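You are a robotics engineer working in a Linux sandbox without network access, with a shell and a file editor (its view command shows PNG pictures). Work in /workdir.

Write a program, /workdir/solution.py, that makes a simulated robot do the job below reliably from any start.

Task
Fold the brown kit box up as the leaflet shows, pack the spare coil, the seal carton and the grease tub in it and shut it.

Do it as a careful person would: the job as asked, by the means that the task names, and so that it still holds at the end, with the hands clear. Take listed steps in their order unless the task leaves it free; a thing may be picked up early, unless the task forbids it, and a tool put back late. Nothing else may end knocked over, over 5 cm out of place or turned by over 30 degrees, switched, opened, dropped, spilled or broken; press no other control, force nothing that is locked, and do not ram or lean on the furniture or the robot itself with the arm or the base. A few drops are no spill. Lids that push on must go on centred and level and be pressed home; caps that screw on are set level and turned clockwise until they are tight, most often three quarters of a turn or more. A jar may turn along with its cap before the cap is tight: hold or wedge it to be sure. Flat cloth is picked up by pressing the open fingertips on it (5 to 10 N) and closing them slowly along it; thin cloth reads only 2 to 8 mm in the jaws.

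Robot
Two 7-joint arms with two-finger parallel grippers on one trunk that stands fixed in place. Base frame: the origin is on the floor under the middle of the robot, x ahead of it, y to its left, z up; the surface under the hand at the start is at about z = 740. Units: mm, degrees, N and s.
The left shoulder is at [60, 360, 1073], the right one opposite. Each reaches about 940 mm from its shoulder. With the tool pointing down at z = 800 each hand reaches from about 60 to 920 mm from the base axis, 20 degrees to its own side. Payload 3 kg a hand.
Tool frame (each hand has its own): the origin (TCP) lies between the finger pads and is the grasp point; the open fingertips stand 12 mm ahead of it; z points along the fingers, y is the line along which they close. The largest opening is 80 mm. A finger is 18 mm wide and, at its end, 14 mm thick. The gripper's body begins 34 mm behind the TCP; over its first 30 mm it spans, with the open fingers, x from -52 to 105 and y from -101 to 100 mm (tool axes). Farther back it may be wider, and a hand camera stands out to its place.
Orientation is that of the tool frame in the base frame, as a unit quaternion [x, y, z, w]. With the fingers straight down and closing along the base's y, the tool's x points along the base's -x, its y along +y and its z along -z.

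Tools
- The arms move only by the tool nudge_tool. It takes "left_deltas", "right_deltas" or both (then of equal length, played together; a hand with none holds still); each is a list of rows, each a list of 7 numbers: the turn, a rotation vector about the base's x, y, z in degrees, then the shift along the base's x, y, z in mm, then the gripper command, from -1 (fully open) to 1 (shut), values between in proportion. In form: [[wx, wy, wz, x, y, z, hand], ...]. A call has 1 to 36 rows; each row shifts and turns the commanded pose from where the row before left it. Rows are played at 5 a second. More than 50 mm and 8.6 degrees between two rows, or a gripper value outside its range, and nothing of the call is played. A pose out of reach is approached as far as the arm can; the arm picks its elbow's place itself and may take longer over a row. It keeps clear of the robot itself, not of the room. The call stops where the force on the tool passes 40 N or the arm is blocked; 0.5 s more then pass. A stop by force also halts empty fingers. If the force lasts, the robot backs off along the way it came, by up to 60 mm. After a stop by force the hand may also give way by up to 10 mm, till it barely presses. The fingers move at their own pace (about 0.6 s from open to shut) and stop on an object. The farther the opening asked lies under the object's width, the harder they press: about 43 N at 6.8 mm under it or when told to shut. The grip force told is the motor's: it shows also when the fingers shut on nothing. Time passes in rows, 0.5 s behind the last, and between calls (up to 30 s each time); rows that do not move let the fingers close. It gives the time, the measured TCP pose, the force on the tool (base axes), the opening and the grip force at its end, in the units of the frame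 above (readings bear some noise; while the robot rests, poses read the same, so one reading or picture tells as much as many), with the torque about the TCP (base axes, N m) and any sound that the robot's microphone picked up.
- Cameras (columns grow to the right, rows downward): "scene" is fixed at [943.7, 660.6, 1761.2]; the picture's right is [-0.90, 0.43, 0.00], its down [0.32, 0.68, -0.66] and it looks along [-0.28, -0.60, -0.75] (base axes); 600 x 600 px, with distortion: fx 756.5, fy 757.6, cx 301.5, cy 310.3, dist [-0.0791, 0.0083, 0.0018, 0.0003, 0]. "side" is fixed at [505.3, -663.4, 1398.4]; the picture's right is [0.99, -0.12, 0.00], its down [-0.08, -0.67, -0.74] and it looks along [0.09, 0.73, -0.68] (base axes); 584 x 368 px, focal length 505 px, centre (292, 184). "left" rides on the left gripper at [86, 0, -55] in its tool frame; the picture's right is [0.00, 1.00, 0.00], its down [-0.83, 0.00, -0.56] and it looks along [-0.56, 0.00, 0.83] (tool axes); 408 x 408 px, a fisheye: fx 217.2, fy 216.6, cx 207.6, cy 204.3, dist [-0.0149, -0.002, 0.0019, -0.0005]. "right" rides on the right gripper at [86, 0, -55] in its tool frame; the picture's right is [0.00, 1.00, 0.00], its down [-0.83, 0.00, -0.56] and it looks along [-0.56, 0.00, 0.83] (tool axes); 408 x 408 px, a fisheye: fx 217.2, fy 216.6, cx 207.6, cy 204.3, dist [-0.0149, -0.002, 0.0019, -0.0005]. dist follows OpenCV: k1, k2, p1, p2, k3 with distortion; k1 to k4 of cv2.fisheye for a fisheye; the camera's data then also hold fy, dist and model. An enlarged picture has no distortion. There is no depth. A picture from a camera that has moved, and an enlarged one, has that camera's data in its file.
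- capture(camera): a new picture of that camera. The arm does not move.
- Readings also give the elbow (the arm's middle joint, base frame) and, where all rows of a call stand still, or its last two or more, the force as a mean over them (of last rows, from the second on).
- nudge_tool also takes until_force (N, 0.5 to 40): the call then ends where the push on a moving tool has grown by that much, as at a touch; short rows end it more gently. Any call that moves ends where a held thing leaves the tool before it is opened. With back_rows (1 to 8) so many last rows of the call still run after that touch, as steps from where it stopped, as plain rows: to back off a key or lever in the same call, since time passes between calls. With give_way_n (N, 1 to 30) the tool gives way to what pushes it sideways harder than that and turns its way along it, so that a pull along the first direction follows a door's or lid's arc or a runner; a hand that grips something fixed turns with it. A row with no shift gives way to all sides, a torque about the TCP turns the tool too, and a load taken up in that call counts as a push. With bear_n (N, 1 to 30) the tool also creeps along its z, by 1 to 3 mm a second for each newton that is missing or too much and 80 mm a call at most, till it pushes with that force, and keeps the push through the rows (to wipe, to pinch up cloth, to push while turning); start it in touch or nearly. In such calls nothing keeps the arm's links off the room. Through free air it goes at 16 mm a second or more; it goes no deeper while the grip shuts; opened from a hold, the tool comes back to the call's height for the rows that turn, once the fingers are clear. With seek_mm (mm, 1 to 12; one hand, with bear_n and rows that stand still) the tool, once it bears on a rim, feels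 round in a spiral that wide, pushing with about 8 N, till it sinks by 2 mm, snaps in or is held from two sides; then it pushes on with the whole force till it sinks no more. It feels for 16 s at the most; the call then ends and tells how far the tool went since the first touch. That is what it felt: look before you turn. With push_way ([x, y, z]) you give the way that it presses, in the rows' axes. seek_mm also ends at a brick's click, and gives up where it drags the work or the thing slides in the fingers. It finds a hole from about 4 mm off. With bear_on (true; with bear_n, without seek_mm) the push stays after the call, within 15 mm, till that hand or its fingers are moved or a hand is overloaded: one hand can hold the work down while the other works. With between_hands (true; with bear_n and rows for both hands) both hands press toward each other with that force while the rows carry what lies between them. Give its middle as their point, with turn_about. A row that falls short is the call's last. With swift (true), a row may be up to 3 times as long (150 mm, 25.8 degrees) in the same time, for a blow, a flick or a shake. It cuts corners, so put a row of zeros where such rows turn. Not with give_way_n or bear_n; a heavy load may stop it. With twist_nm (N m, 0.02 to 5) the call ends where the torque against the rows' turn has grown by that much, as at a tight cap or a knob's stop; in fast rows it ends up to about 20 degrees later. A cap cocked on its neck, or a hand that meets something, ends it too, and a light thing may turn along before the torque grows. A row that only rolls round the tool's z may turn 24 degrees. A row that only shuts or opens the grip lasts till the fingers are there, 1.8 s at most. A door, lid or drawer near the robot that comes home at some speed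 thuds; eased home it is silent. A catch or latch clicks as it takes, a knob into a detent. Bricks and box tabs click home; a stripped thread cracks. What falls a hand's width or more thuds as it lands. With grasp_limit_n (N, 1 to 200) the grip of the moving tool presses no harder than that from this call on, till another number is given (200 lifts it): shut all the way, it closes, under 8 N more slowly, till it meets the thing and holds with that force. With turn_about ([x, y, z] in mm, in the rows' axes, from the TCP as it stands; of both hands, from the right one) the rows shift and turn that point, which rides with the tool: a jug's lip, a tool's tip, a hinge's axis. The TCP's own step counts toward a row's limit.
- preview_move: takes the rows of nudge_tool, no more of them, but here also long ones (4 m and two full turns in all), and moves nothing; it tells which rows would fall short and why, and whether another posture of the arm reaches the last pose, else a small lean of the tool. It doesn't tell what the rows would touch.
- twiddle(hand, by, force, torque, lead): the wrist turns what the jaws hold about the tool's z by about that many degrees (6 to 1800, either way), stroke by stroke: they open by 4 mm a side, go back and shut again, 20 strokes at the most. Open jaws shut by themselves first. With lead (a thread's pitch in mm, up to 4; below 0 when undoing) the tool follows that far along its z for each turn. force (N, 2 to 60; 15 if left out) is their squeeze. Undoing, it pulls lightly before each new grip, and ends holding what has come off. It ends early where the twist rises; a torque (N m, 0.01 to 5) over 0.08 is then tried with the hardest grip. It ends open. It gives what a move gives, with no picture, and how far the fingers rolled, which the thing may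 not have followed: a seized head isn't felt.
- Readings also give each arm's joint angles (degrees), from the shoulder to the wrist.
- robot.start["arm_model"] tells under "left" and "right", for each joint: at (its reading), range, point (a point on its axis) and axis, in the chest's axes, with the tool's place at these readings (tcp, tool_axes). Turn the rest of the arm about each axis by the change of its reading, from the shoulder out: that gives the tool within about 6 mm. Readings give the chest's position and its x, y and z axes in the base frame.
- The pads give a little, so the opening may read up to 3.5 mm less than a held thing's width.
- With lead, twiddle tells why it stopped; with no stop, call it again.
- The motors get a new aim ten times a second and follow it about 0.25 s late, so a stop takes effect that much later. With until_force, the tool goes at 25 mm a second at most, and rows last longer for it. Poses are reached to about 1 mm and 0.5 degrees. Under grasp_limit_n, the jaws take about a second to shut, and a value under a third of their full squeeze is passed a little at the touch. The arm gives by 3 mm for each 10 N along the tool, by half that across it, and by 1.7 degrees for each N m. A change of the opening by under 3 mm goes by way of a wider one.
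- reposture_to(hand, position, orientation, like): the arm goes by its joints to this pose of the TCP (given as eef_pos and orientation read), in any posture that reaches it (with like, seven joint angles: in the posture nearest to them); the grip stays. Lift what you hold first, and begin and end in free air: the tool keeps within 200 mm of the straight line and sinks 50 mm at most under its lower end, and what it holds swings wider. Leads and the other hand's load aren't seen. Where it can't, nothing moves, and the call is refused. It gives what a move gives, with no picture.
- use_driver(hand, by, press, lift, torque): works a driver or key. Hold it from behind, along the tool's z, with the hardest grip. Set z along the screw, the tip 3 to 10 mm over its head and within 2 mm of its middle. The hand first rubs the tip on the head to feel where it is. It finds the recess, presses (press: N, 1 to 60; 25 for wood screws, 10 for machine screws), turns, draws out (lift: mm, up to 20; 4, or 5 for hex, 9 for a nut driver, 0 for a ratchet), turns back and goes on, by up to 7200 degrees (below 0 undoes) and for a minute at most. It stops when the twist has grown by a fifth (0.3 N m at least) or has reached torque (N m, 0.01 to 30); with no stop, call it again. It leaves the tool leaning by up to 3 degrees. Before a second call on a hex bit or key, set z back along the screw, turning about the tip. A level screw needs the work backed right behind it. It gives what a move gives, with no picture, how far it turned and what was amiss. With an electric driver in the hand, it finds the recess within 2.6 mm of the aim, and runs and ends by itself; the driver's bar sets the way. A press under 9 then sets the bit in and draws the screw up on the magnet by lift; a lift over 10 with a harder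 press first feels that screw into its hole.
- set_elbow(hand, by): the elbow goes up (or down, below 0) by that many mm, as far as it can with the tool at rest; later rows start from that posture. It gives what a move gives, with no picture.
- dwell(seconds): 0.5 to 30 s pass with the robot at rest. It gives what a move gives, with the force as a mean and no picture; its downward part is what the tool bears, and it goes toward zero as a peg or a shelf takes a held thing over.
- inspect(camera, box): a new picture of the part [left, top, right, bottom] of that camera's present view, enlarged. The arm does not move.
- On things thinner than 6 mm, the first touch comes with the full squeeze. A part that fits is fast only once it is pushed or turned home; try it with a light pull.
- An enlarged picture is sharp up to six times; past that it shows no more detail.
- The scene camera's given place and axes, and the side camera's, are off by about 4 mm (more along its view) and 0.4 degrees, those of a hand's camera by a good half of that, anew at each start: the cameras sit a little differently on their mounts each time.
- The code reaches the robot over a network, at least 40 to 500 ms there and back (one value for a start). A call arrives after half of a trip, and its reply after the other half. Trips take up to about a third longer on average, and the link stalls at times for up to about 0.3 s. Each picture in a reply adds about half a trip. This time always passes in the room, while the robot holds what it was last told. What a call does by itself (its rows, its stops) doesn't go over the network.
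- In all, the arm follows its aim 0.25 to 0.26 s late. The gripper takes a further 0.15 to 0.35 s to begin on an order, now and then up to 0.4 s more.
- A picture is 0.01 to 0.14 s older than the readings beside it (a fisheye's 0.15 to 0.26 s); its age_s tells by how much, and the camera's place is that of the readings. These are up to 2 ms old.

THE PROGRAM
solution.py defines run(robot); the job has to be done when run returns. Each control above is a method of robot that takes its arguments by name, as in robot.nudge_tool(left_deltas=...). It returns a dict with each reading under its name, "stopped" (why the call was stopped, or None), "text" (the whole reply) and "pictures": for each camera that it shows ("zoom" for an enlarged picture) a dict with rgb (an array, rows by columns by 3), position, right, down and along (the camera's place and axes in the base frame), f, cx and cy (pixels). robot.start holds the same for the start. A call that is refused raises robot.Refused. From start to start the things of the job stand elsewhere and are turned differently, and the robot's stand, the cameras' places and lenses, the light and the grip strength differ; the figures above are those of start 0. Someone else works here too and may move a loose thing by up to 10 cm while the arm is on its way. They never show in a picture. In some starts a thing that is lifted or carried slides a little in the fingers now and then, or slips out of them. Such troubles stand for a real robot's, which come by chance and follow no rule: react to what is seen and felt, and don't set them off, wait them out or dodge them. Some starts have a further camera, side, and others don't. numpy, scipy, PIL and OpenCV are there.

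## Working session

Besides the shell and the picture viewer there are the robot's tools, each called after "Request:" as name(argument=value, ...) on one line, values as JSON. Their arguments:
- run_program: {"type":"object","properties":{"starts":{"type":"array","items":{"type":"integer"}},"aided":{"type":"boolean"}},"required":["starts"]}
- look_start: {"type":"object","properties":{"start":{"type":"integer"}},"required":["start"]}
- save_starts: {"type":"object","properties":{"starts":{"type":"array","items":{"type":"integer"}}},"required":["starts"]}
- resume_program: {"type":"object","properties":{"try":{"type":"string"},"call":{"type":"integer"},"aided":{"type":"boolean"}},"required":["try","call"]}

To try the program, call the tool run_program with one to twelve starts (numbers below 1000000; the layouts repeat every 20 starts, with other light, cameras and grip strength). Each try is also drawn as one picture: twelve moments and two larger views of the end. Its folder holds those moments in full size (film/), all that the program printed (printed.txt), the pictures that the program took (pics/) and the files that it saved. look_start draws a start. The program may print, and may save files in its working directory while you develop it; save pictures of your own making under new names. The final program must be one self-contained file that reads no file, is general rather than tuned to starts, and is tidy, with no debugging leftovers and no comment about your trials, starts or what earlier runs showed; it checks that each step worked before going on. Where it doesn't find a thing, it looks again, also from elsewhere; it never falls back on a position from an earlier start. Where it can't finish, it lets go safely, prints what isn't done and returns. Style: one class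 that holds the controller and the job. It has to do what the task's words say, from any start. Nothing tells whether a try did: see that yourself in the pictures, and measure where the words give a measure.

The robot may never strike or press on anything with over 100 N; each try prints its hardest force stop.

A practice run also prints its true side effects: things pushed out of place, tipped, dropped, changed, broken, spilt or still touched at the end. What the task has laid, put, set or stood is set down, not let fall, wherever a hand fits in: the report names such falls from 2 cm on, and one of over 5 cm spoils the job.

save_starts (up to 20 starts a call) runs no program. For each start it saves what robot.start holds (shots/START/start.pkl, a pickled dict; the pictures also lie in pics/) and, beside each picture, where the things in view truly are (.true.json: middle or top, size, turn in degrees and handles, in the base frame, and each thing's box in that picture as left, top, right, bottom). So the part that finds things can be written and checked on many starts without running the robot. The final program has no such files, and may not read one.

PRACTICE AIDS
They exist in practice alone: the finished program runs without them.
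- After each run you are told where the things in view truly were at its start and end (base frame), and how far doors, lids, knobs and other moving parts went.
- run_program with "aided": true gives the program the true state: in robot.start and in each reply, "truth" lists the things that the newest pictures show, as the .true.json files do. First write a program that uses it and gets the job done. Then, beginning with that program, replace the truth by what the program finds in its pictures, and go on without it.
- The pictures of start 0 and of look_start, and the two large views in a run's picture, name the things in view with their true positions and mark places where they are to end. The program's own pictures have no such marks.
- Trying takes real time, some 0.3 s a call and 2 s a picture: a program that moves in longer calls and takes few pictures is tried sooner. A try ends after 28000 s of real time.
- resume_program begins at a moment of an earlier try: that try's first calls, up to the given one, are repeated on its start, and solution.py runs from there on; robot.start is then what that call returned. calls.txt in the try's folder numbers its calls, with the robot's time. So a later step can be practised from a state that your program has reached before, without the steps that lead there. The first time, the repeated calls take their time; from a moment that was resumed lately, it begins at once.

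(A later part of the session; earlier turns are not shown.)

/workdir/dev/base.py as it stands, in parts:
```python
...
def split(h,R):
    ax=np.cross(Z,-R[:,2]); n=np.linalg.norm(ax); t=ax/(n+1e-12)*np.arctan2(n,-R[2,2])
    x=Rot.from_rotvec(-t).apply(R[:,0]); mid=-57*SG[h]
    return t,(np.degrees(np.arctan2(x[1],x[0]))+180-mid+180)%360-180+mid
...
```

```bash
cd /workdir; ls runs/066_start487 runs/066_start487/pics | head -150; wc -l runs/066_start487/calls.txt; sed -n 1,3p runs/066_start487/calls.txt | cut -c1-300; cat src/c_vision.py
```

```text
runs/066_start487:
calls.txt
film
film.png
pics
printed.txt
solution.py

runs/066_start487/pics:
000_left.json
000_left.png
000_right.json
000_right.png
000_scene.json
000_scene.png
000_side.json
000_side.png
002_left.json
002_left.png
003_right.json
003_right.png
007_left.json
007_left.png
010_left.json
010_left.png
023_left.json
023_left.png
024_right.json
024_right.png
028_right.json
028_right.png
031_right.json
031_right.png
045_left.json
045_left.png
046_right.json
046_right.png
063_left.json
063_left.png
064_right.json
064_right.png
067_left.json
067_left.png
068_right.json
068_right.png
071_left.json
071_left.png
072_right.json
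072_right.png
074_left.json
074_left.png
075_right.json
075_right.png
110_right.json
110_right.png
123_left.json
123_left.png
124_right.json
124_right.png
161_left.json
161_left.png
175_left.json
175_left.png
176_right.json
176_right.png
185_left.json
185_left.png
197_left.json
197_left.png
198_right.json
198_right.png
205_left.json
205_left.png
217_left.json
217_left.png
218_right.json
218_right.png
228_left.json
228_left.png
239_left.json
239_left.png
240_right.json
240_right.png
247_right.json
247_right.png
259_left.json
259_left.png
260_right.json
260_right.png
270_right.json
270_right.png
281_left.json
281_left.png
282_right.json
282_right.png
332_left.json
332_left.png
333_right.json
333_right.png
348_left.json
348_left.png
388_left.json
388_left.png
389_right.json
389_right.png
407_left.json
407_left.png
408_right.json
408_right.png
441_left.json
441_left.png
452_left.json
452_left.png
453_right.json
453_right.png
487_right.json
487_right.png
497_left.json
497_left.png
499_right.json
499_right.png
535_right.json
535_right.png
545_left.json
545_left.png
546_right.json
546_right.png
559_left.json
559_left.png
560_right.json
560_right.png
563_left.json
563_left.png
565_left.json
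565_left.png
577_left.json
577_left.png
578_right.json
578_right.png
582_left.json
582_left.png
584_left.json
584_left.png
594_left.json
594_left.png
595_right.json
595_right.png
598_left.json
598_left.png
600_left.json
727 runs/066_start487/calls.txt
1 3.9 s nudge_tool
2 4.1 s capture
3 4.5 s capture
    # ---------------------------------------------------------------- seeing

    def picture(self, hand):
        return self.prepared(hand, self.robot.capture(camera=hand)['pictures'][hand])

    def prepared(self, hand, picture):
        """Adds maps of how the colour differs from the table's; they are NaN where the open hand is in the way."""
        red, green, blue = np.log(picture['rgb'] + np.float32(4)).transpose(2, 0, 1)
        down, across = np.indices(red.shape)
        down, across = (down - picture['cy']) / picture['f'], abs(across - picture['cx']) / picture['f']
        hidden = (down > .6) | (down > .235) & (across > .31) | (np.hypot(down, across) > 1.03)
        cut = cv2.morphologyEx(green, cv2.MORPH_BLACKHAT, np.ones((5, 5), np.uint8))
        view = dict(picture, hand=hand, warmth=red - blue, tint=green - (red + blue) / 2, light=green, cut=cut)
        for layer in ('warmth', 'tint', 'cut'):
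            view[layer] = np.where(hidden, np.float32('nan'), view[layer])
        if hand not in self.table_colour:
            self.table_colour[hand] = self.commonest_colour(view)
        for layer, table in self.table_colour[hand].items():
            view[layer] -= table
        view['card'] = np.clip((view['warmth'] + SHADE_WARMTH * view['light'].clip(-1.5, 0)) / CARD_WARMTH, 0, 1)
        view['brown'] = np.exp(red) * (1 - np.exp(-view['warmth']))
        return view

    def commonest_colour(self, view):
        """The table's colour, known as the cooler of two common ones that differ as table and card do."""
        seen = {layer: self.seen_on(view, layer, GRID[85:175, 85:195], 0) for layer in ('warmth', 'tint', 'light')}
        levels = np.arange(-.4, .8, .005)
        table, card = (np.array([(abs(seen['warmth'] - at - more) < .025).sum() for at in levels])
                       for more in (0, CARD_WARMTH))
        on_table = abs(seen['warmth'] - levels[(table * card).argmax()]) < .05
        return {layer: np.median(values[on_table]) for layer, values in seen.items()}

    def seen_on(self, view, layer, spots, height):
        """What a picture shows at these spots of a level plane."""
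        points = np.dstack([spots, np.full(spots.shape[:2], TABLE_Z + height)])
        return sample(view[layer], project(view, points, self.mount[view['hand']]))

    def shape(self):
        return np.r_[self.origin[:2], self.yaw, [self.fold[panel] for panel in PANELS]]

    def find_edges(self, view, shape, mount, reach):
        """Pairs the rim points on the box's outline with the nearest edges between card and no card."""
        spot, along, out, face = project(view, folded(shape), mount).transpose(1, 0, 2)
        normal = (along - spot)[:, ::-1] * (1, -1)
        normal *= (np.sign(np.sum(normal * (out - spot), axis=1)) / np.linalg.norm(normal, axis=1))[:, None]
        steps = np.arange(-reach - 1.5, reach + 2, .5)
        thickness = abs(np.sum(normal * (face - spot), axis=1))
        across = spot[:, None] + (thickness[:, None] + steps)[..., None] * normal[:, None]
        covered = sample(silhouette(view['card'].shape, spot).astype(np.float32), across)
        card, brown = sample(view['card'], across), sample(view['brown'], across)
        rim = np.flatnonzero((covered[:, (steps > 1) & (steps < 5)] == 0).all(axis=1) & np.isfinite(card).all(axis=1))
        drop = (card[rim, :-6] - card[rim, 6:]).clip(0)
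        best = (drop - .3 * (steps[3:-3] / reach) ** 2).argmax(axis=1)
        window = abs(np.arange(drop.shape[1]) - best[:, None]) < 6
        near = (brown[rim, 1:-5] - brown[rim, 5:-1]).clip(0) ** 2 * window + 1e-9
        miss = near @ steps[3:-3] / near.sum(axis=1)
        found = drop[np.arange(len(rim)), best] > .35
        return rim, normal[rim], miss, found

    def refine(self, views, shape, spread, mount_spread=np.zeros(6)):
        """Fits the shape and the cameras' mounts to the edges, each within about its spread.
        Tells also what share of the outline was found where the fit has it."""
        first = np.r_[shape, self.mount['left'], self.mount['right']]
        state, spread = first.copy(), np.r_[spread, mount_spread, mount_spread]
        free = np.flatnonzero(spread)

        def mounts(state):
            return dict(zip(HANDS, state[-12:].reshape(2, 6)))

        def offsets(state):
            points = folded(state[:-12])[:, 0]
            return np.concatenate([np.sum(project(view, points[rim], mounts(state)[view['hand']]) * normal, axis=1)
                                   for view, (rim, normal, _, _) in zip(views, edges)])

        for reach in (12, 9, 6, 4, 3, 3):
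            edges = [self.find_edges(view, state[:-12], mounts(state)[view['hand']], reach) for view in views]
            miss, found = (np.concatenate([edge[k] for edge in edges]) for k in (2, 3))
            now = offsets(state)
            slopes = np.array([(offsets(state + .1 * unit) - now) / .1 for unit in np.eye(len(state))[free]]).T
            change = np.zeros(len(free))
            for _ in range(4):
                weights = found / (1 + ((miss - slopes @ change) / (reach / 3)) ** 2) ** 2
                change = np.linalg.solve(slopes.T * weights @ slopes + np.diag(spread[free] ** -2.),
                                         slopes.T * weights @ miss + (first - state)[free] / spread[free] ** 2)
            state[free] += change
        return np.sum(found & (abs(miss) < 1.5)) / max(len(miss), 100), state[:-12], mounts(state)

    def likeness(self, views, shape, ear):
        """How well a shape covers the card, and how well an ear's edges lie on cut edges."""
        total, points = 0, folded(shape)[:, 0]
        for view in views:
            pixels = project(view, points, self.mount[view['hand']])
            total += np.nansum(view['card'][silhouette(view['card'].shape, pixels) > 0] - .5)
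            if ear:
                free = pixels[PARTS[ear]][abs(RIMS[ear][:, 0, 0]) > 67]
                total += 12 * np.nansum(np.sqrt(sample(view['cut'], free[None]).clip(0, .5)))
        return total

    def vary(self, views, shape, k, values, ear=None):
        """The shape with the best of these values for its k-th number."""
        shapes, expected = np.tile(shape, (len(values), 1)), self.shape()[k]
        shapes[:, k] = values
        return max(shapes, key=lambda other: self.likeness(views, other, ear) - .2 * abs(other[k] - expected))

    def swing(self, views, shape, panels):
        """Tries each of these panels at all its angles."""
        for k, panel in enumerate(PANELS, 3):
            if panel in panels and 'ear' in panel:
                shape = self.vary(views, shape, k, range(-60, 94, 3), panel)
            elif panel in panels:
                shape = self.vary(views, shape, k, range(0, 100, 3))
        return shape

    def search(self, views):
        """The place and yaw, anywhere on the table, at which the flat blank covers the most card."""
        card = np.nansum([self.seen_on(view, 'card', GRID, 0) - .5 for view in views], axis=0)
        flat, best = np.zeros(len(PANELS)), []
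        for yaw in range(0, 360, 3):
            blank = silhouette((141, 141), folded(np.r_[0, 0, yaw, flat])[:, 0, 1::-1] / 4 + 70)
            cover = cv2.filter2D(card, -1, np.float32(blank), borderType=cv2.BORDER_CONSTANT)
            best.append((cover.max(), *GRID.reshape(-1, 2)[cover.argmax()], yaw))
        return np.r_[max(best)[1:], flat]

    def fits(self, views):
        """Fits of the box: first as it should be, then as it may be after a shove or a mishap."""
        def spread(panels):
            return np.r_[30, 30, 10, [8 if panel in panels else 3 if self.fold[panel] > 5 else .5 for panel in PANELS]]

        if self.is_flat() and not self.unsure:
            yield self.refine(views, self.search(views), spread(()))
            return
        shape = self.refine(views, self.shape(), spread(self.unsure))[1]
        shape = self.swing(views, np.r_[shape[:3], self.shape()[3:]], self.unsure)
        yield self.refine(views, shape, spread(self.unsure))
        for panels in (self.unsure, self.unsure | set(HINGED if self.is_locked() else ())):
            for shape in (shape, self.shape()):
                for _ in range(3):
                    for k, stride in enumerate((5, 5, 2)):
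                        shape = self.vary(views, shape, k, shape[k] + stride * np.arange(-20, 21))
                    shape = self.swing(views, shape, panels)
                yield self.refine(views, shape, spread(panels))

    def fit_box(self, views):
        """Finds the box and its folds in these pictures; tells whether that worked."""
        best, best_shape = 0, None
        for share, shape, _ in self.fits(views):
            if share > best + .03:
                best, best_shape = share, shape
            if best > .9:
                break
        if best < .6:
            return False
        self.set_frame(best_shape[:2], best_shape[2])
        self.fold, self.unsure = dict(zip(PANELS, best_shape[3:])), set()
        return True

    def find_limits(self, views):
        """The job's part of the table, which reaches from its near and right edges to the yellow line."""
        def rise(profile):
            return np.convolve(np.pad(profile, 4, 'edge'), np.repeat((1, -1), 4), 'same')[4:-4]

        xs, ys = GRID[:, 0, 0], GRID[0, :, 1]
        warmth, tint = np.array([[self.seen_on(view, layer, GRID, 0) for view in views]
                                 for layer in ('warmth', 'tint')])
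        yellow = is_yellow(warmth, tint).any(axis=0) & (ys > 0)
        line = np.convolve(yellow.sum(axis=0), np.ones(3), 'same').argmax()
        along = xs[cv2.erode(np.uint8(yellow[:, line]), np.ones(5)).ravel() > 0]
        if len(along) < 40:
            return False
        table = np.nan_to_num(warmth.clip(-.08, 0) + 2 * tint.clip(-.03, 0), nan=-.14)
        ahead = np.median(table.max(axis=0)[:, abs(ys - ys[line] + 280) < 280], axis=1)
        near = xs[np.argmax(rise(ahead) * (abs(xs - along[0] + 25) < 30))] - 2
        across = np.percentile(table[1::2].max(axis=0)[abs(xs - near - 170) < 150], 70, axis=0)
        right = ys[np.argmax(rise(across) * (ys < ys[line] - 400))] - 2
        self.limits = {'near': near, 'right': right, 'left': ys[line] - 6}
        return True

    def find_thing(self, view, thing, turned_over=False):
        """The middle of a thing in a picture and the direction of its length, or None."""
        near, right, left = (self.limits[edge] for edge in ('near', 'right', 'left'))
        height, has_colour = UPTURNED_TUB if turned_over else COLOURS[thing]
        spots = np.mgrid[near - 30:near + 520:1.5, right - 30:left + 40:1.5].transpose(1, 2, 0)
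        warmth, tint = (self.seen_on(view, layer, spots, height) for layer in ('warmth', 'tint'))
        _, camera_y, camera_z = view['position'] - TABLE_Z * Z
        on_line = abs(camera_y + (spots[..., 1] - camera_y) / (1 - height / camera_z) - left - 6) < 9
        mask = np.uint8(has_colour(warmth, tint) & ~(on_line & (thing == COIL)))
        for operation, size in ((cv2.MORPH_OPEN, 3), (cv2.MORPH_CLOSE, 17), (cv2.MORPH_OPEN, 9)):
            mask = cv2.morphologyEx(mask, operation, disc(size))
        count, labels = cv2.connectedComponents(mask)
        unseen, found = cv2.dilate(np.uint8(np.isnan(warmth)), disc(5)), []
        for blob in (labels == label for label in range(1, count)):
            middle, sides, yaw = cv2.minAreaRect(np.float32(spots[blob]))
            if (min(sides) < SIZE[thing][1] / 2 or max(sides) > SIZE[thing][0] + 35 or unseen[blob].any()
                    or middle[0] < near or not right < middle[1] < left + 15):
                continue
            ways = np.array([level(yaw + 90 * k)[:2] for k in range(4)])
            if thing == COIL:       # its grey plug stands out on one side
                plug = spots[(warmth < -.06) & (np.linalg.norm(spots - middle, axis=2) < 31)]
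                long = np.argmax(ways @ np.sum(plug - middle, axis=0))
            else:
                long = np.argmax(np.std(spots[blob] @ ways.T, axis=0))
            distance = np.linalg.norm(middle - self.things[thing]) if thing in self.things else -blob.sum()
            found.append((distance, *middle, yaw + 90 * long))
        if not found or turned_over and min(found)[0] > 150:
            return None
        return np.array(min(found)[1:3]), min(found)[3]

    def find_things(self, views):
        """Notes where the things are, each as the nearest camera sees it, unless the lid hides them."""
        if self.lid_angle() > 110:
            return
        for thing in SIZE:
            seen = [(np.linalg.norm(found[0] - view['position'][:2]), *found[0])
                    for view in views if (found := self.find_thing(view, thing))]
            if seen:
                self.things[thing] = np.array(min(seen)[1:])

    def expect(self, panel, angle=None):
        """Notes where a panel should have come to rest, for the next look to check."""
        self.fold[panel] = self.fold[panel] if angle is None else angle
        self.unsure.add(panel)

    def views_from(self, goals, height):
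        self.travel(goals, height, still=2)
        return [self.picture(hand) for hand in goals]

    def survey(self):
        """Looks over the whole table, from one place after another, till all of the job is found."""
        views = []
        for x, y in ((480, 200), (620, 180), (400, 270)):
            views += self.views_from({hand: self.local(pose((x, y * SIDE[hand], TABLE_Z + 290),
                                                            posture(90 * SIDE[hand]), 80)) for hand in HANDS}, 290)
            if (self.limits or self.find_limits(views)) and self.fit_box(views):
                self.find_things(views)
                if len(self.things) == len(SIZE):
                    return
        raise RuntimeError('the box, or a thing that goes into it, is not to be found')

    def look(self, *hands):
        """Finds the box and its folds again; with one hand's camera while the other hand holds it down."""
        before = self.origin
        x, y, _ = self.origin + 40 * self.axes[:, 0]
        views = self.views_from({hand: self.local(pose((min(x, 620), y + 170 * SIDE[hand], TABLE_Z + 200),
                                                       posture(90 * SIDE[hand], 10, 90 * SIDE[hand]), 80))
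                                 for hand in hands or HANDS}, 170)
        found = self.fit_box(views)
        if hands:
            if not found or np.linalg.norm(self.origin - before) > 12:
                raise InterruptedError('the box is not where it was')
        elif found:
            self.find_things(views)
        else:
            self.survey()

    def calibrate(self):
        """Learns from the flat blank how the hands' cameras sit on their mounts."""
        views = []
        for u, camera in ((-10, 180), (130, 20)):
            views += self.views_from({hand: pose((u, 170 * SIDE[hand], 200), posture(camera * SIDE[hand]), 80)
                                      for hand in HANDS}, 170)
        share, _, mounts = self.refine(views, self.shape(), np.r_[30, 30, 10, np.zeros(len(PANELS))],
                                       np.repeat((2.5, .3), 3))
        if share > .6:
            self.mount = mounts

    def sight(self, hand, thing, goal):
        """A thing's middle and yaw as the hand sees them from this pose, or None."""
        view, = self.views_from({hand: goal}, goal[0][2])
        found = self.find_thing(view, thing) or thing == TUB and self.find_thing(view, thing, True)
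        if found:
            self.things[thing] = found[0]
        return found

    def locate(self, hand, thing):
        """Looks down on a thing, from elsewhere if it does not show, till it is seen from close by."""
        for camera, height in ((180, 130), (90 * SIDE[hand], 200), (180, 140), (135 * SIDE[hand], 250), (180, 130)):
            spot = self.things[thing]
            found = self.sight(hand, thing, self.local(pose(np.r_[spot, TABLE_Z + height] - 20 * level(camera),
                                                            posture(camera), 80)))
            if found and np.linalg.norm(found[0] - spot) < 35:
                return found
        del self.things[thing]
        self.survey()
        raise InterruptedError('the ' + thing + ' is not where it was')
```

View /workdir/runs/066_start487/film.png

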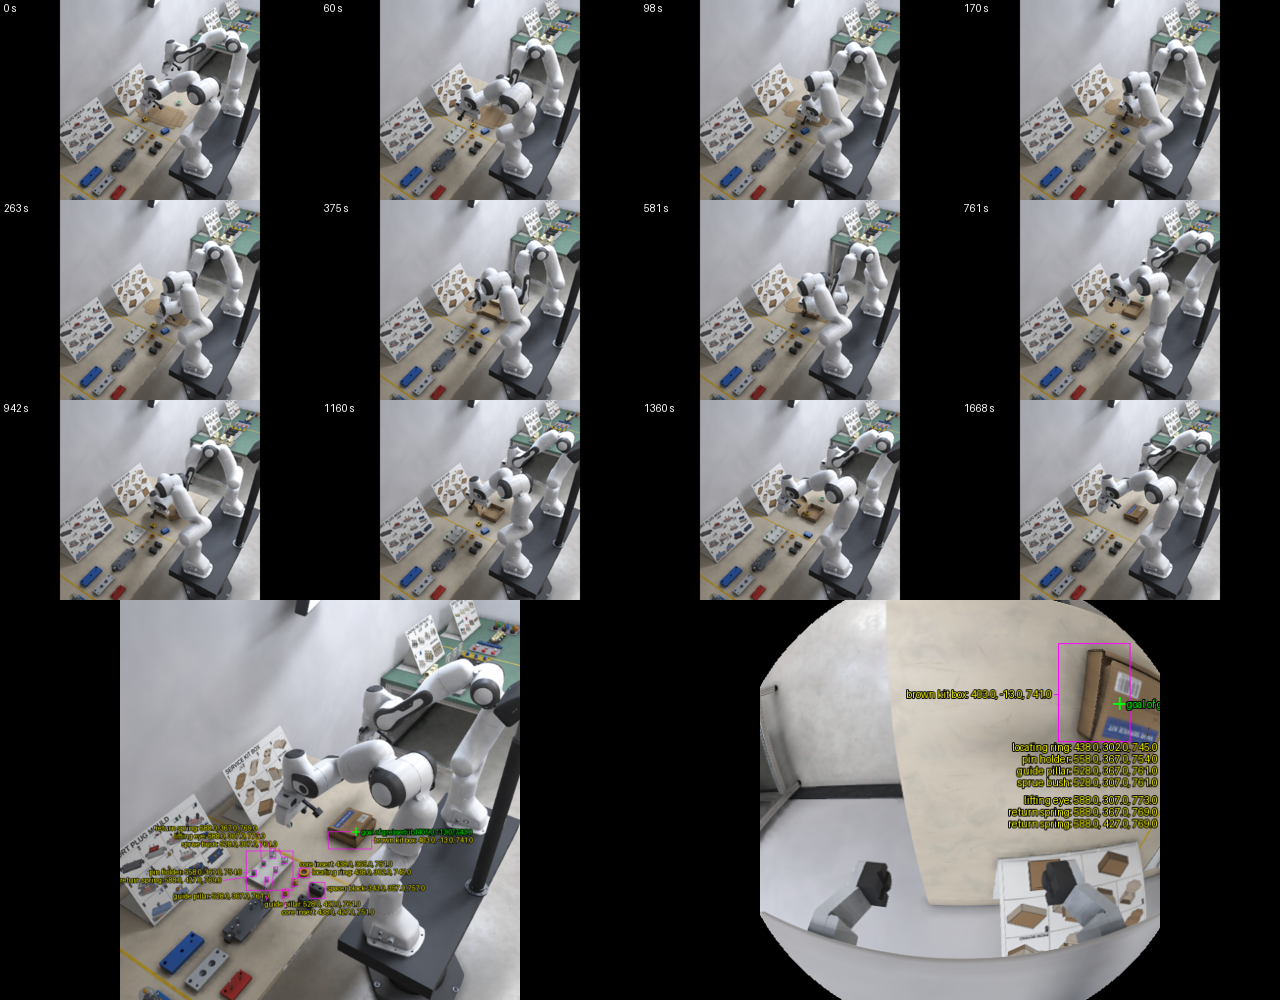

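```bash
cd /workdir && ls runs/066_start487/pics/*.png | sed 's/.*\///' | tr '\n' ' '; cat > dev/mont.py <<'E'
import sys, glob, cv2, numpy as np
d=sys.argv[1]; names=sys.argv[2:]
ims=[]
for n in names:
    f=glob.glob(f'{d}/pics/{int(n):03d}_*.png')[0]
    im=cv2.resize(cv2.imread(f),(408,408)); cv2.putText(im,f.split('/')[-1][:-4],(5,18),0,.6,(0,255,255),2); ims.append(im)
while len(ims)%4: ims.append(np.zeros_like(ims[0]))
cv2.imwrite('/tmp/m.png',np.vstack([np.hstack(ims[i:i+4]) for i in range(0,len(ims),4)]))
E
python3 dev/mont.py runs/066_start487 2 7 10 23 28 31 45 559 563 565 577 582
```

```text
000_left.png 000_right.png 000_scene.png 000_side.png 002_left.png 003_right.png 007_left.png 010_left.png 023_left.png 024_right.png 028_right.png 031_right.png 045_left.png 046_right.png 063_left.png 064_right.png 067_left.png 068_right.png 071_left.png 072_right.png 074_left.png 075_right.png 110_right.png 123_left.png 124_right.png 161_left.png 175_left.png 176_right.png 185_left.png 197_left.png 198_right.png 205_left.png 217_left.png 218_right.png 228_left.png 239_left.png 240_right.png 247_right.png 259_left.png 260_right.png 270_right.png 281_left.png 282_right.png 332_left.png 333_right.png 348_left.png 388_left.png 389_right.png 407_left.png 408_right.png 441_left.png 452_left.png 453_right.png 487_right.png 497_left.png 499_right.png 535_right.png 545_left.png 546_right.png 559_left.png 560_right.png 563_left.png 565_left.png 577_left.png 578_right.png 582_left.png 584_left.png 594_left.png 595_right.png 598_left.png 600_left.png 612_left.png 613_right.png 616_left.png 618_left.png 629_left.png 630_right.png 633_left.png 635_left.png 648_left.png 649_right.png 652_left.png 654_left.png 664_left.png 665_right.png 668_left.png 670_left.png 677_left.png 678_right.png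 681_left.png 683_left.png 695_left.png 696_right.png 699_right.png 701_right.png 714_left.png 715_right.png 749_left.png 750_right.png 762_left.png 763_right.png 775_left.png 776_right.png 787_left.png 788_right.png 
```

View /tmp/m.png

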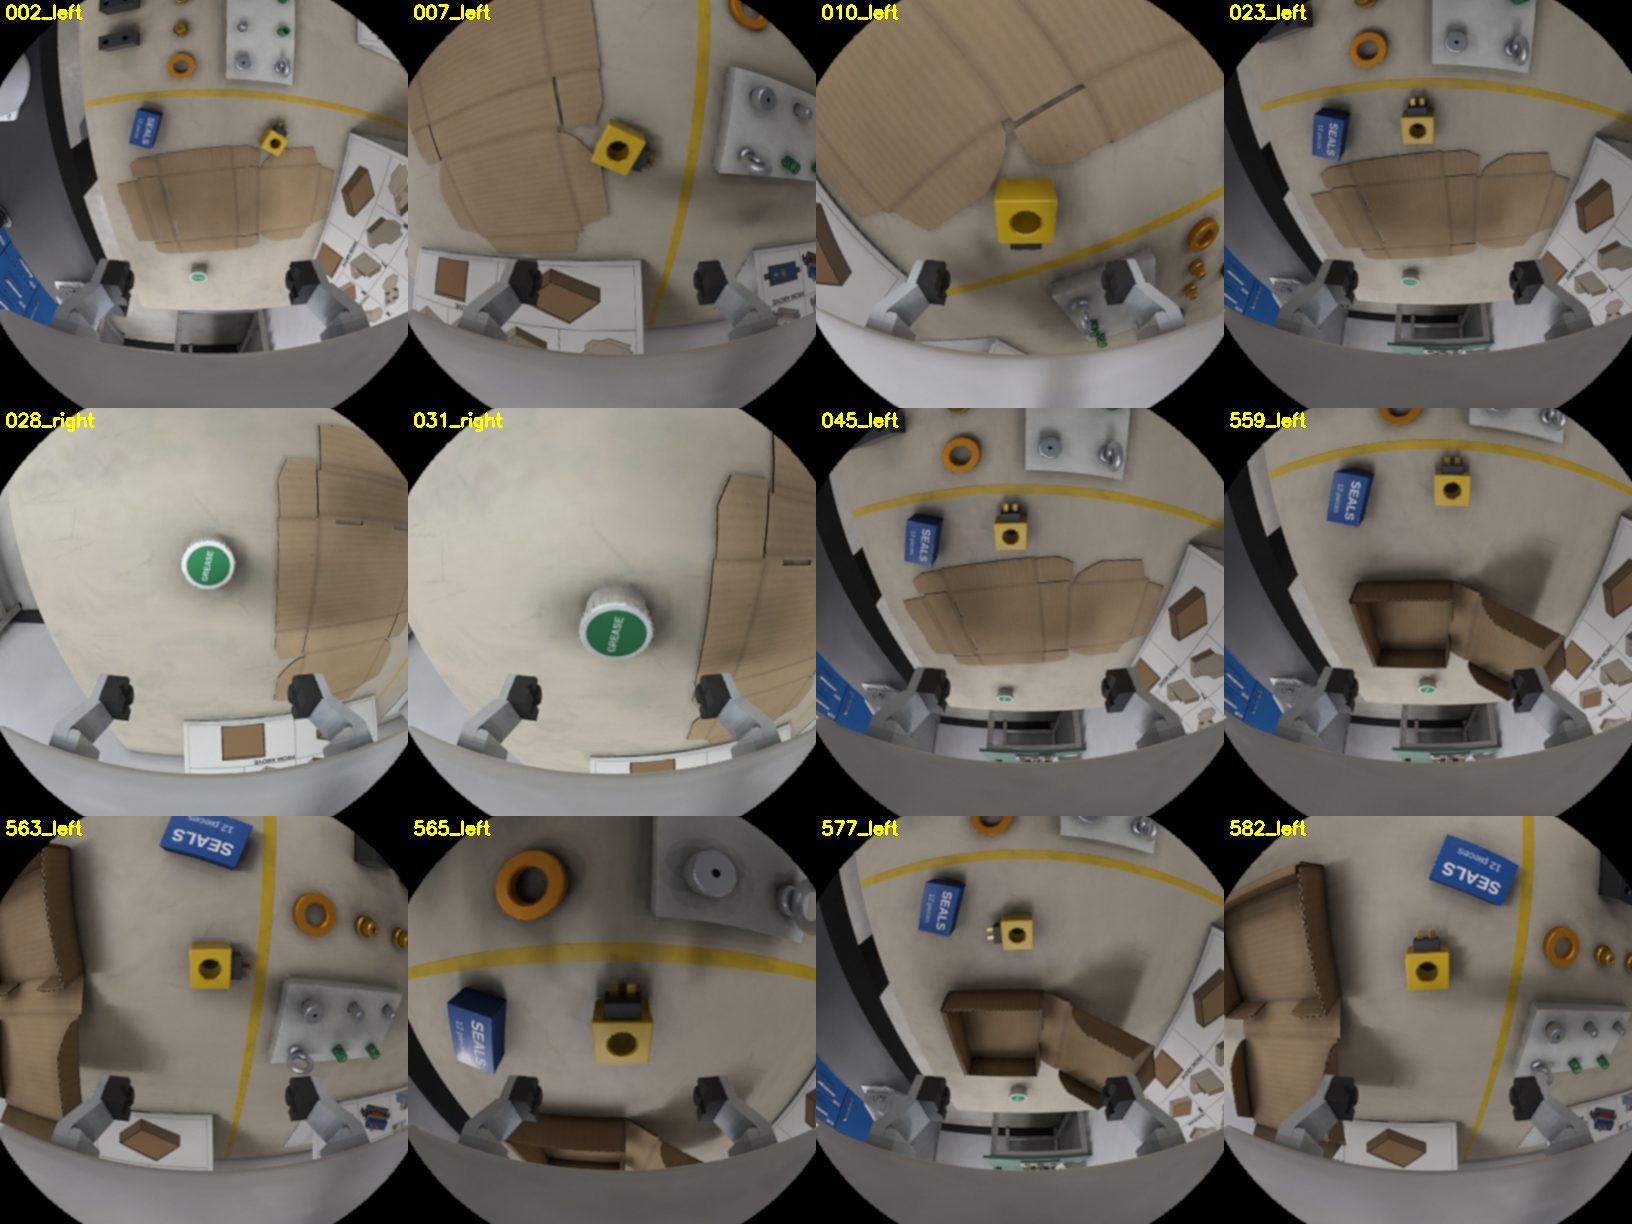

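```bash
cd /workdir && python3 dev/mont.py runs/066_start487 584 594 598 600 612 616 618 629 633 635 648 652 654 664 668 670; sed -n 505,660p runs/066_start487/calls.txt | awk '{printf "%s:%s:%s  ", $1,$2,substr($4,1,3)}'; grep -v "nudge_tool$\|capture$\|dwell$" runs/066_start487/calls.txt | head
```

```text
505:1120.7:nud  506:1124.4:nud  507:1124.7:cap  508:1128.6:nud  509:1128.9:cap  510:1130.8:nud  511:1133.0:nud  512:1136.4:nud  513:1138.3:nud  514:1142.0:nud  515:1144.2:nud  516:1146.1:nud  517:1148.2:nud  518:1150.5:rep  519:1153.5:rep  520:1157.3:nud  521:1157.5:cap  522:1157.8:cap  523:1160.3:nud  524:1163.8:nud  525:1164.1:cap  526:1165.8:nud  527:1166.1:cap  528:1168.5:nud  529:1170.7:nud  530:1174.7:nud  531:1176.6:nud  532:1180.3:nud  533:1183.9:nud  534:1186.0:nud  535:1188.2:nud  536:1194.8:nud  537:1195.0:cap  538:1195.3:cap  539:1197.7:nud  540:1201.2:nud  541:1201.5:cap  542:1205.2:nud  543:1205.5:cap  544:1207.8:nud  545:1210.0:nud  546:1213.3:nud  547:1215.3:nud  548:1218.8:nud  549:1220.8:nud  550:1222.9:nud  551:1225.6:rep  552:1228.7:rep  553:1232.4:nud  554:1232.7:cap  555:1233.0:cap  556:1235.5:nud  557:1239.0:nud  558:1239.2:cap  559:1241.0:nud  560:1241.3:cap  561:1243.8:nud  562:1245.6:nud  563:1248.5:nud  564:1251.6:nud  565:1253.2:nud  566:1255.1:nud  567:1257.3:nud  568:1258.7:rep  569:1261.8:rep  570:1265.5:nud  571:1265.8:cap  572:1266.2:cap  573:1268.5:nud  574:1272.1:nud  575:1272.3:cap  576:1276.3:nud  577:1276.5:cap  578:1278.9:nud  579:1281.1:nud  580:1284.2:nud  581:1286.2:nud  582:1290.0:nud  583:1291.7:nud  584:1293.8:nud  585:1298.3:nud  586:1300.4:nud  587:1302.6:nud  588:1306.7:nud  589:1307.0:cap  590:1307.3:cap  591:1309.7:nud  592:1313.4:nud  593:1313.6:cap  594:1317.0:nud  595:1317.2:cap  596:1319.6:nud  597:1321.8:nud  598:1324.7:nud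  599:1326.6:nud  600:1329.8:nud  601:1333.6:nud  602:1335.7:nud  603:1337.8:nud  604:1342.0:nud  605:1342.3:cap  606:1342.6:cap  607:1345.0:nud  608:1348.5:nud  609:1348.8:cap  610:1352.7:nud  611:1352.9:cap  612:1355.0:nud  613:1357.2:nud  614:1360.0:rep  615:1363.1:rep  616:1366.6:nud  617:1366.9:cap  618:1367.2:cap  619:1369.6:nud  620:1373.2:nud  621:1373.5:cap  622:1377.4:nud  623:1377.6:cap  624:1379.5:nud  625:1381.7:nud  626:1385.0:nud  627:1387.0:nud  628:1390.7:nud  629:1392.4:nud  630:1394.6:nud  631:1399.0:nud  632:1401.0:nud  633:1403.2:nud  634:1407.4:nud  635:1407.6:cap  636:1408.0:cap  637:1410.4:nud  638:1414.1:nud  639:1414.4:cap  640:1416.1:nud  641:1416.3:cap  642:1418.2:nud  643:1420.3:nud  644:1424.3:nud  645:1426.2:nud  646:1427.6:nud  647:1429.1:nud  648:1431.1:nud  649:1435.5:nud  650:1437.7:nud  651:1439.9:nud  652:1443.8:nud  653:1444.1:cap  654:1444.4:cap  655:1449.2:nud  656:1452.5:nud  657:1455.2:nud  658:1457.5:nud  659:1465.7:nud  660:1468.8:nud  140 301.7 s reposture_to
141 304.4 s reposture_to
220 501.4 s reposture_to
359 809.8 s reposture_to
360 812.8 s reposture_to
402 904.0 s reposture_to
446 996.0 s reposture_to
492 1088.5 s reposture_to
518 1150.5 s reposture_to
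519 1153.5 s reposture_to
```

View /tmp/m.png

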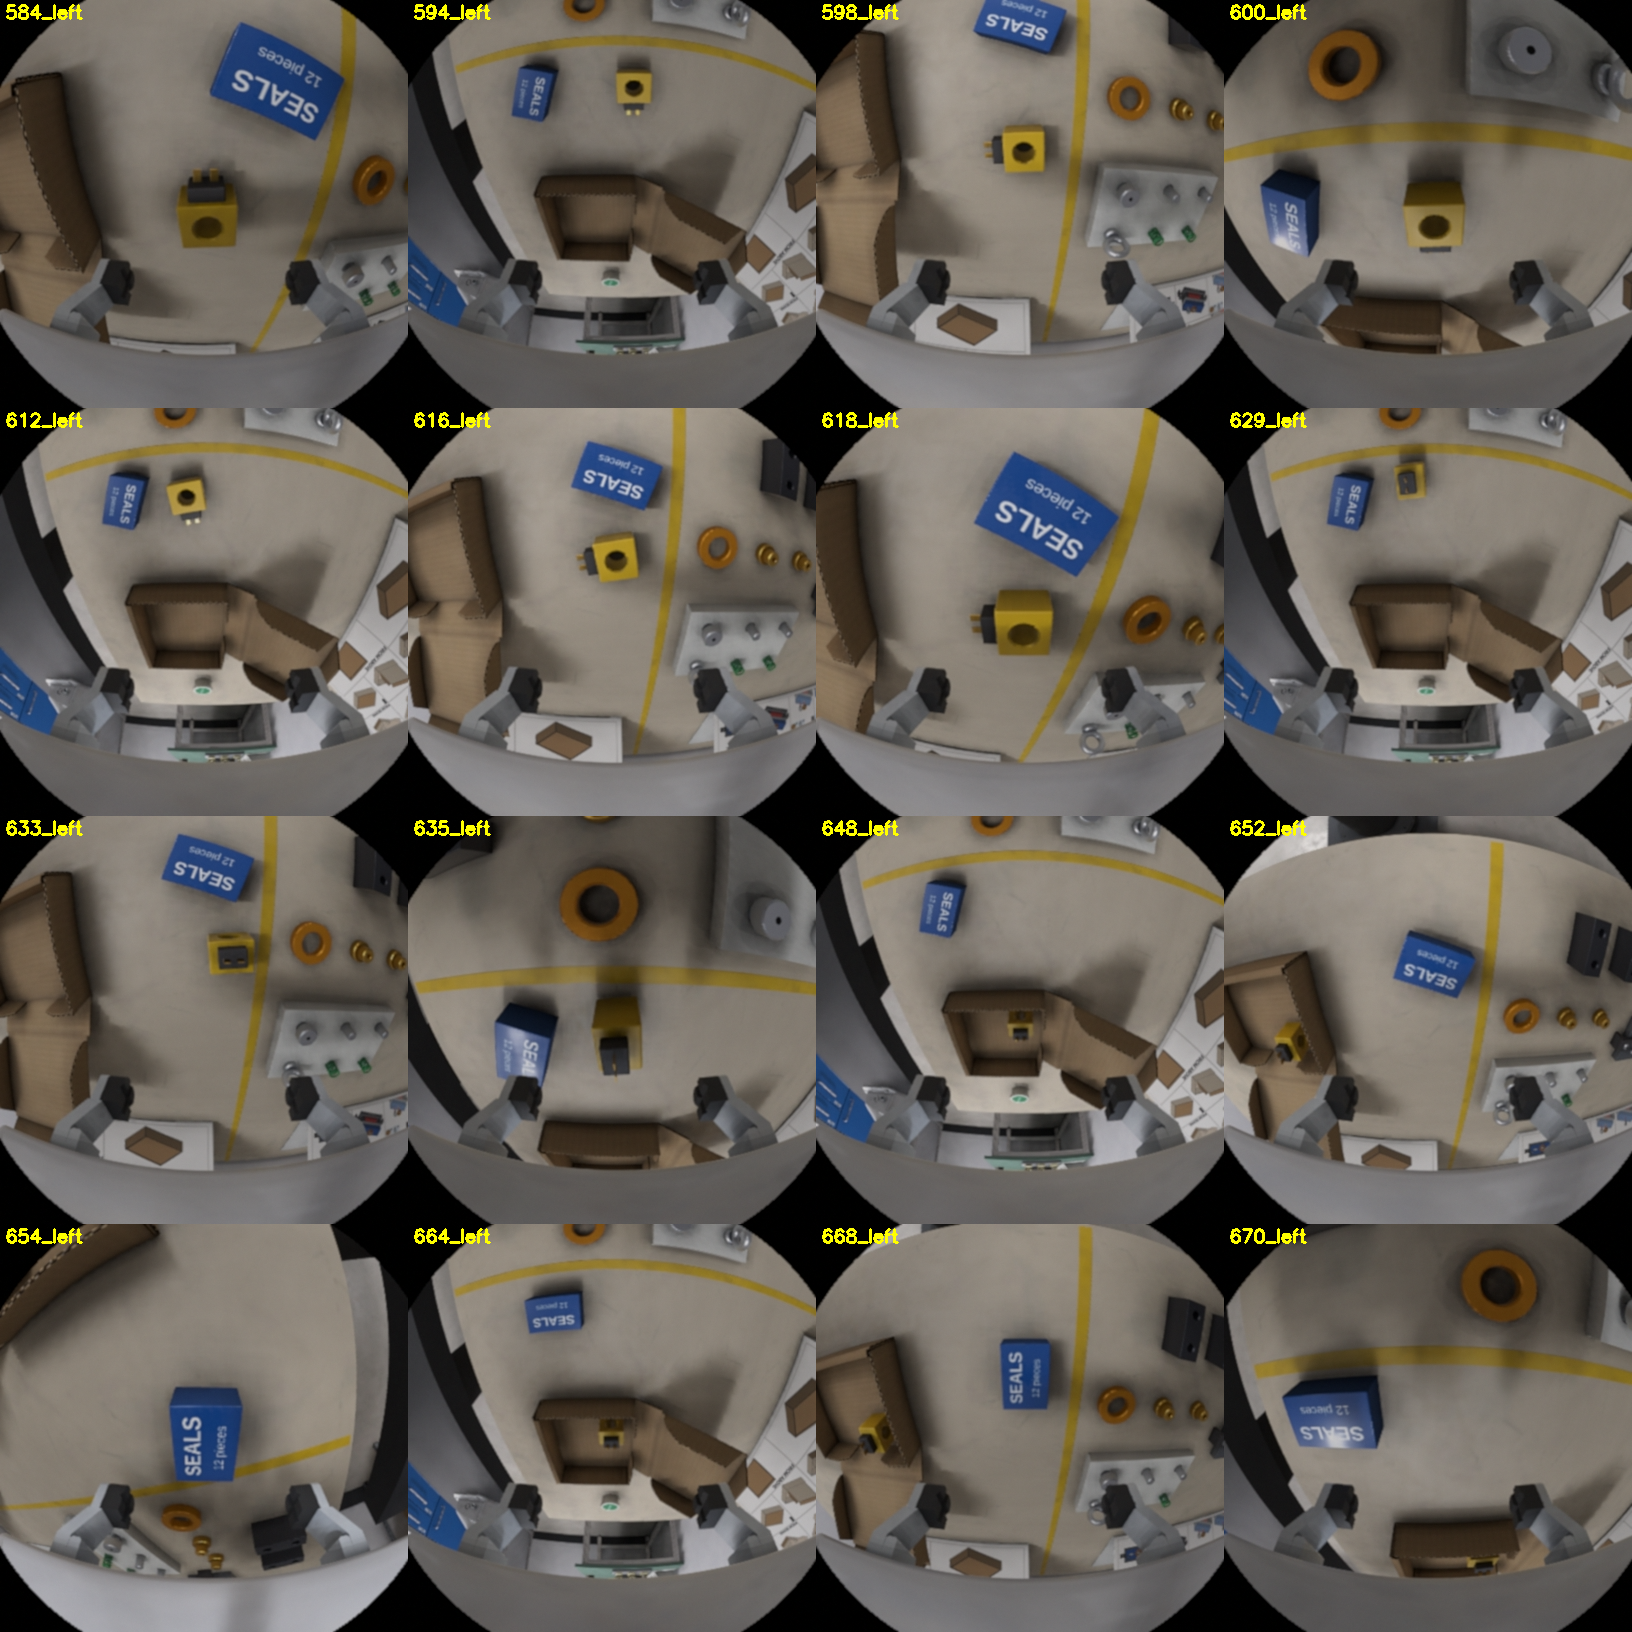

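```bash
cd /workdir && ls dev; cat dev/trace.py; cat dev/e5.py | head -60; grep -l "slipped" runs/*/log.txt | wc -l; ls runs/*/log.txt | wc -l; grep -c "slipped" runs/*/log.txt | grep -v ":0" | tr '\n' ' '; grep -n "COLOURS\|UPTURNED\|def is_yellow" -A4 src/a_model.py | head -40
```

```text
base.py
binj.sh
build.sh
cam.py
e.py
e1.py
e2.py
e3.py
e4.py
e5.py
fails.sh
final_056.py
final_058.py
final_062.py
final_066.py
fk.py
last.py
late.py
log.sh
lv.py
mk.sh
mont.py
over.py
pm.py
pv.py
reg.py
src_046
src_047
src_050
src_052
src_056
src_057
src_062
src_066
steps.py
stub.py
sub.py
t1.py
t2.py
trace.py
tt.py
vb.py
vc.py
ve.py
ve2.py
vi.py
vo.py
vo2.py
vs.py
vt.py


# ======================= dev harness
import os, re, sys, pickle, traceback, contextlib
np.set_printoptions(precision=1, suppress=True, linewidth=200)
START = int(os.getcwd().split('start')[-1]) if 'start' in os.getcwd() else 0
TN = {'lid flap': 'flap', 'left lid wing': 'left wing', 'right lid wing': 'right wing'}
def short(k): return 'fl' if k == 'floor' else ''.join(w[0] for w in k.split())
class Trace(KitBoxJob):
    verbose = False; most_fails = 9
    def __init__(s, robot):
        s.T = {}; s.shown = {}; s.n = 0; s.fails = 0; s.seen = Counter()
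        super().__init__(robot); s.eat(robot.start)
    def eat(s, r):
        for t in r.get('truth', []) or []:
            k = t['name'].replace('brown kit box', '').strip(); s.T[TN.get(k, k)] = t
    def true_pose(s):
        b = s.T['']; yaw = s.yaw + wrap(b['yaw'] + 90 - s.yaw, 180)
        return np.array(b['centre']) + level(yaw) * 69 * (cos(b['tilt']) - 1), yaw, b['tilt']
    def true_folds(s):
        f = {k: t['now'] for k, t in s.T.items() if 'now' in t and k in PANELS}
        if '' in s.T:
            f['floor'] = s.T['']['tilt']
            if 'back wall' in f: f['back wall'] -= f['floor']
        return f
    def off(s):
        if '' not in s.T: return ''
        c, yaw, tilt = s.true_pose(); d = s.axes.T @ (c - s.origin); return f'd{d[0]:.0f},{d[1]:.0f},{wrap(yaw - s.yaw):.0f}'
    def say(s, tag, force=False):
        ch = {k: v for k, v in s.true_folds().items() if abs(v - s.shown.get(k, 0)) > 2.5}
        if not (ch or force): return
        s.shown.update(ch)
        F = ' '.join(h[0].upper() + ','.join(f'{x:.0f}' for x in s.force(h)) for h in HANDS if np.linalg.norm(s.force(h)) > 2.4)
        print(f"{s.reading['time_s']:.0f}", tag, '|', *[f'{short(k)}={v:.0f}' for k, v in sorted(ch.items())], '|', s.off(), F, *[l for l in s.reading['text'].splitlines() if 'heard' in l], flush=True)
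    def caller(s):
        f = sys._getframe(2)
        while f.f_code.co_name in ('go', 'grip', 'travel', 'move', 'rise', 'creep', 'pinch', 'park', 'wait', 'views_from', 'margin'): f = f.f_back
        return f'{f.f_code.co_name}:{f.f_lineno}'
    def swivel(s, h):
        m = s.robot.start['arm_model'][h]; R = np.eye(3); t = np.zeros(3); P = []; A = []
        for at, p, x, a in zip(m['at'], m['point'], m['axis'], s.reading[h + '_joint angles']):
            p = R @ p + t; x = R @ x; P.append(p); A.append(x); D = turn(x, a - at); R = D @ R; t = D @ (t - p) + p
        w = P[4] + A[4] * (A[4] @ (P[5] - P[4])); sh = P[0] + A[0] * (A[0] @ (P[1] - P[0])); d = (w - sh) / np.linalg.norm(w - sh)
        side = np.cross(Z, d); side /= np.linalg.norm(side); e = P[3] - sh
        return SIDE[h] * np.degrees(np.arctan2(e @ side, e @ np.cross(d, side)))
    def arms(s): return 'sw' + ','.join(f'{s.swivel(h):.0f}' for h in HANDS)
    def margin(s, goals):
        if len(goals) > 1 or max(s.where(h)[2] for h in HANDS) > 140: return
        h, = goals; d = s.measured(OTHER[h])[0] - s.measured(h)[0]; d[2] = 0
        if np.linalg.norm(d) > 330: return
        if np.linalg.norm(s.where(h) - s.probed) < 12: return
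        s.probed = s.where(h); d *= 4 / np.linalg.norm(d); out = []
        for w in (d, (0, -4 * SIDE[h], 0), (0, 0, 4)):
            t = s.robot.preview_move(**{h + '_deltas': [[0, 0, 0, *map(float, w), 0]] * 6})['text']
            m = re.search(r'row (\d+): [a-z ]*other arm', t); out.append(4 * int(m[1]) if m else 99)
        if min(out) < 99: print(f"{s.reading['time_s']:.0f} ~g", s.caller(), h, out, s.where(h).round(), s.arms(), flush=True)
    probed = 0
    def move(s, goals, **kw):
        try: ok = super().move(goals, **kw)
        except InterruptedError as e:
            s.eat(s.reading); s.say('!m ' + s.caller() + ' ' + str(e)[:170].replace('the force on the tool passed its limit', 'F') + ' '.join(l[60:170] for l in s.reading['text'].splitlines() if 'out of reach' in l) + ' '.join(str(s.where(h).round()) for h in goals) + s.arms(), True); raise
        s.eat(s.reading); s.say(s.caller(), 'heard' in s.reading['text'] or s.verbose); s.margin(goals); return ok
    def attempt(s, action):
        name = next(s.to_do())[0]; s.seen[name] += 1
        if s.seen[name] > 1 and 'straight' not in name:
            s.fails += 1
            if s.fails > s.most_fails: raise RuntimeError('too many')
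        s.say('## ' + name + (' AGAIN' if s.seen[name] > 1 else '') + f' @{s.origin[0]:.0f},{s.origin[1]:.0f},{s.yaw:.0f} ' + s.arms(), True)
        def act():
            try: action()
            except InterruptedError as e:
                if not str(e).startswith(('stopped', 'out of')): s.say('!! ' + str(e)[:60] + f" w={s.width('left')},{s.width('right')}", True)
                raise
        super().attempt(act)
    def picture(s, hand):
        r = s.robot.capture(camera=hand); s.eat(r); return s.prepared(hand, r['pictures'][hand])
    def keep(s, kind, views, **more):
        s.n += 1; keys = ('position', 'right', 'down', 'along', 'f', 'cx', 'cy', 'fy', 'dist', 'rgb', 'hand')
        pickle.dump(dict(kind=kind, pics=[{k: v[k] for k in keys} for v in views], T=dict(s.T), true=s.true_folds(), pose=s.true_pose() if '' in s.T else None, origin=s.origin, yaw=s.yaw, fold=dict(s.fold), unsure=set(s.unsure), things=dict(s.things), mount=dict(s.mount), colour=dict(s.table_colour), limits=s.limits, **more), open(f'v{s.n:03d}_{kind}.pkl', 'wb'))
    def fit_box(s, views):
        s.keep('box', views); uns = set(s.unsure); ok = super().fit_box(views); t = s.true_folds()
        s.share = s.refine(views, s.shape(), np.r_[.01, np.zeros(len(PANELS) + 2)])[0]
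        bad = [p for p in t if abs(t[p] - s.fold[p]) > 11 + 4 * (p == 'wall top') and (p in uns or len(views) > 1)]
        print(f"{s.reading['time_s']:.0f} {'?v' if bad or not ok else '  '} v{s.n} n{len(views)} {s.share:.2f}", s.off(), *[f"{short(p)}={s.fold[p]:.0f}" + (f'/{t[p]:.0f}' if p in t else '') for p in PANELS if p in uns or p in bad], flush=True)
        return ok
    def find_thing(s, view, thing, over=False):
        r = super().find_thing(view, thing, over)
        if sys._getframe(1).f_code.co_name == 'sight':
            s.keep('thing', [view], thing=thing); t = s.T.get(thing)
            print(f"{s.reading['time_s']:.0f}    v{s.n}", thing, over, r and (r[0], round(r[1])), t and (t['centre'], t['yaw'], t['tilt']), flush=True)
        return r
    def roomiest_grip(s, thing, yaw):
        r = super().roomiest_grip(thing, yaw)
        if r[0] < 3: print('!! gap', thing, np.round(r))
        return r
    def touch_down(s, hand):
        r = super().touch_down(hand); print('!! touch' if r > 21 else 'touch', round(r, 1), round(s.width(hand), 1)); return r
    def reset_arm(s, hand):
        a = s.elbow_aside(hand), s.swivel(hand); super().reset_arm(hand); print('reset', hand, np.round(a), round(s.swivel(hand)))
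    def calibrate(s): super().calibrate(); print('mounts', *s.mount.values(), s.limits)
    def zoom(s, name, pt=(0, 0, 40), r=150, cam='scene'):
        p = s.robot.start['pictures'][cam]
        d = s.origin + s.axes @ pt - p['position']; z = d @ p['along']; x = p['cx'] + p['f'] * (d @ p['right']) / z; y = p['cy'] + p['f'] * (d @ p['down']) / z; k = r * p['f'] / z
        h, w = p['rgb'].shape[:2]; r = s.robot.inspect(camera=cam, box=[int(max(0, x - k)), int(max(0, y - k)), int(min(w, x + k)), int(min(h, y + k))])
        s.eat(r); cv2.imwrite(name + '.png', list(r['pictures'].values())[0]['rgb'][:, :, ::-1])
def launch(cls, robot):
    with open('log.txt', 'w') as f, contextlib.redirect_stdout(f):
        try:
            j = cls(robot); j.run(); j.shown = {}; j.say('END', True)
        except Exception: print(traceback.format_exc())
KIND = 'X' if START < 468 else 'B'
class T5(Trace):
    done = False
    def rep(s, tag): s.say(f"  {tag} w={s.width('left')} g={s.reading['left_grasp_force']:.0f} z={s.where('left')[2]:.0f}", True)
    def squeeze_front(s):
        if s.done: return super().squeeze_front()
        s.done = True
        def fresh(F, z):
            s.go('left', pose((-64, 42, z), posture(90), 34), step=1, still=2); s.grip('left', 20); s.grip('left', 0, 15, grasp_limit_n=F)
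        def wiggle(F):
            p, R, _ = s.shifted('left'); tip = p + R @ TIP
            s.go('left', [pose(tip + d, turn(V, a) @ R, 0) for a, d in ((-4, 0 * Z), (3, Z), (-4, -Z), (0, 0 * Z))], step=1, swing=1.5, still=3)
        if KIND == 'B':
            fresh(10 + 2 * (START % 4), 10); s.wait(28); s.rep('stall')
            if s.width('left') > 10.5:
                s.grip('left', 0, 1, grasp_limit_n=10); raise InterruptedError('INJECTED')
            return
        for F in (11, 14, 17, 20, 23, 26, 30, 200):
            for what in (('z10', 'wig', 'z5'), ('z10', 'z10', 'z5', 'wig'))[START % 2]:
                wiggle(F) if what == 'wig' else fresh(F, int(what[1:]))
                s.rep(f'F{F} {what}')
                if s.width('left') < 10.5:
                    s.grip('left', 18); s.go('left', pose((-64, 42, 10), posture(90), 18), step=1, still=2); s.rep('open'); s.pinch('left', 6, 10.5); s.rep('again'); return
    def fold_back_wall(s): raise RuntimeError('enough')
def run(robot): launch(T5, robot)
20
185
runs/040_start18/log.txt:1 runs/043_start21/log.txt:1 runs/046_start140/log.txt:2 runs/047_start209/log.txt:1 runs/047_start219/log.txt:1 runs/050_start233/log.txt:1 runs/051_start256/log.txt:1 runs/052_start263/log.txt:1 runs/052_start266/log.txt:1 runs/052_start273/log.txt:1 runs/053_start281/log.txt:2 runs/057_start322/log.txt:1 runs/057_start353/log.txt:1 runs/060_start384/log.txt:2 runs/060_start397/log.txt:1 runs/061_start401/log.txt:1 runs/061_start407/log.txt:1 runs/061_start413/log.txt:1 runs/061_start417/log.txt:1 runs/064_start442/log.txt:1 79:def is_yellow(warmth, tint):
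80-    return (warmth > .55) & (tint > .27 * warmth)
81-
82-
83-def is_blue(warmth, tint):
--
90:COLOURS = {COIL: (19, is_yellow),
91-           CARTON: (19, is_blue),
92-           TUB: (27, lambda warmth, tint: (tint > .15) & (warmth < -.1))}
93:UPTURNED_TUB = 18, lambda warmth, tint: (warmth < -.06) & (warmth > -.45)
94-
95-
96-def silhouette(size, pixels):
97-    """The mask that the panels fill, given the pixels of their rim points."""
```

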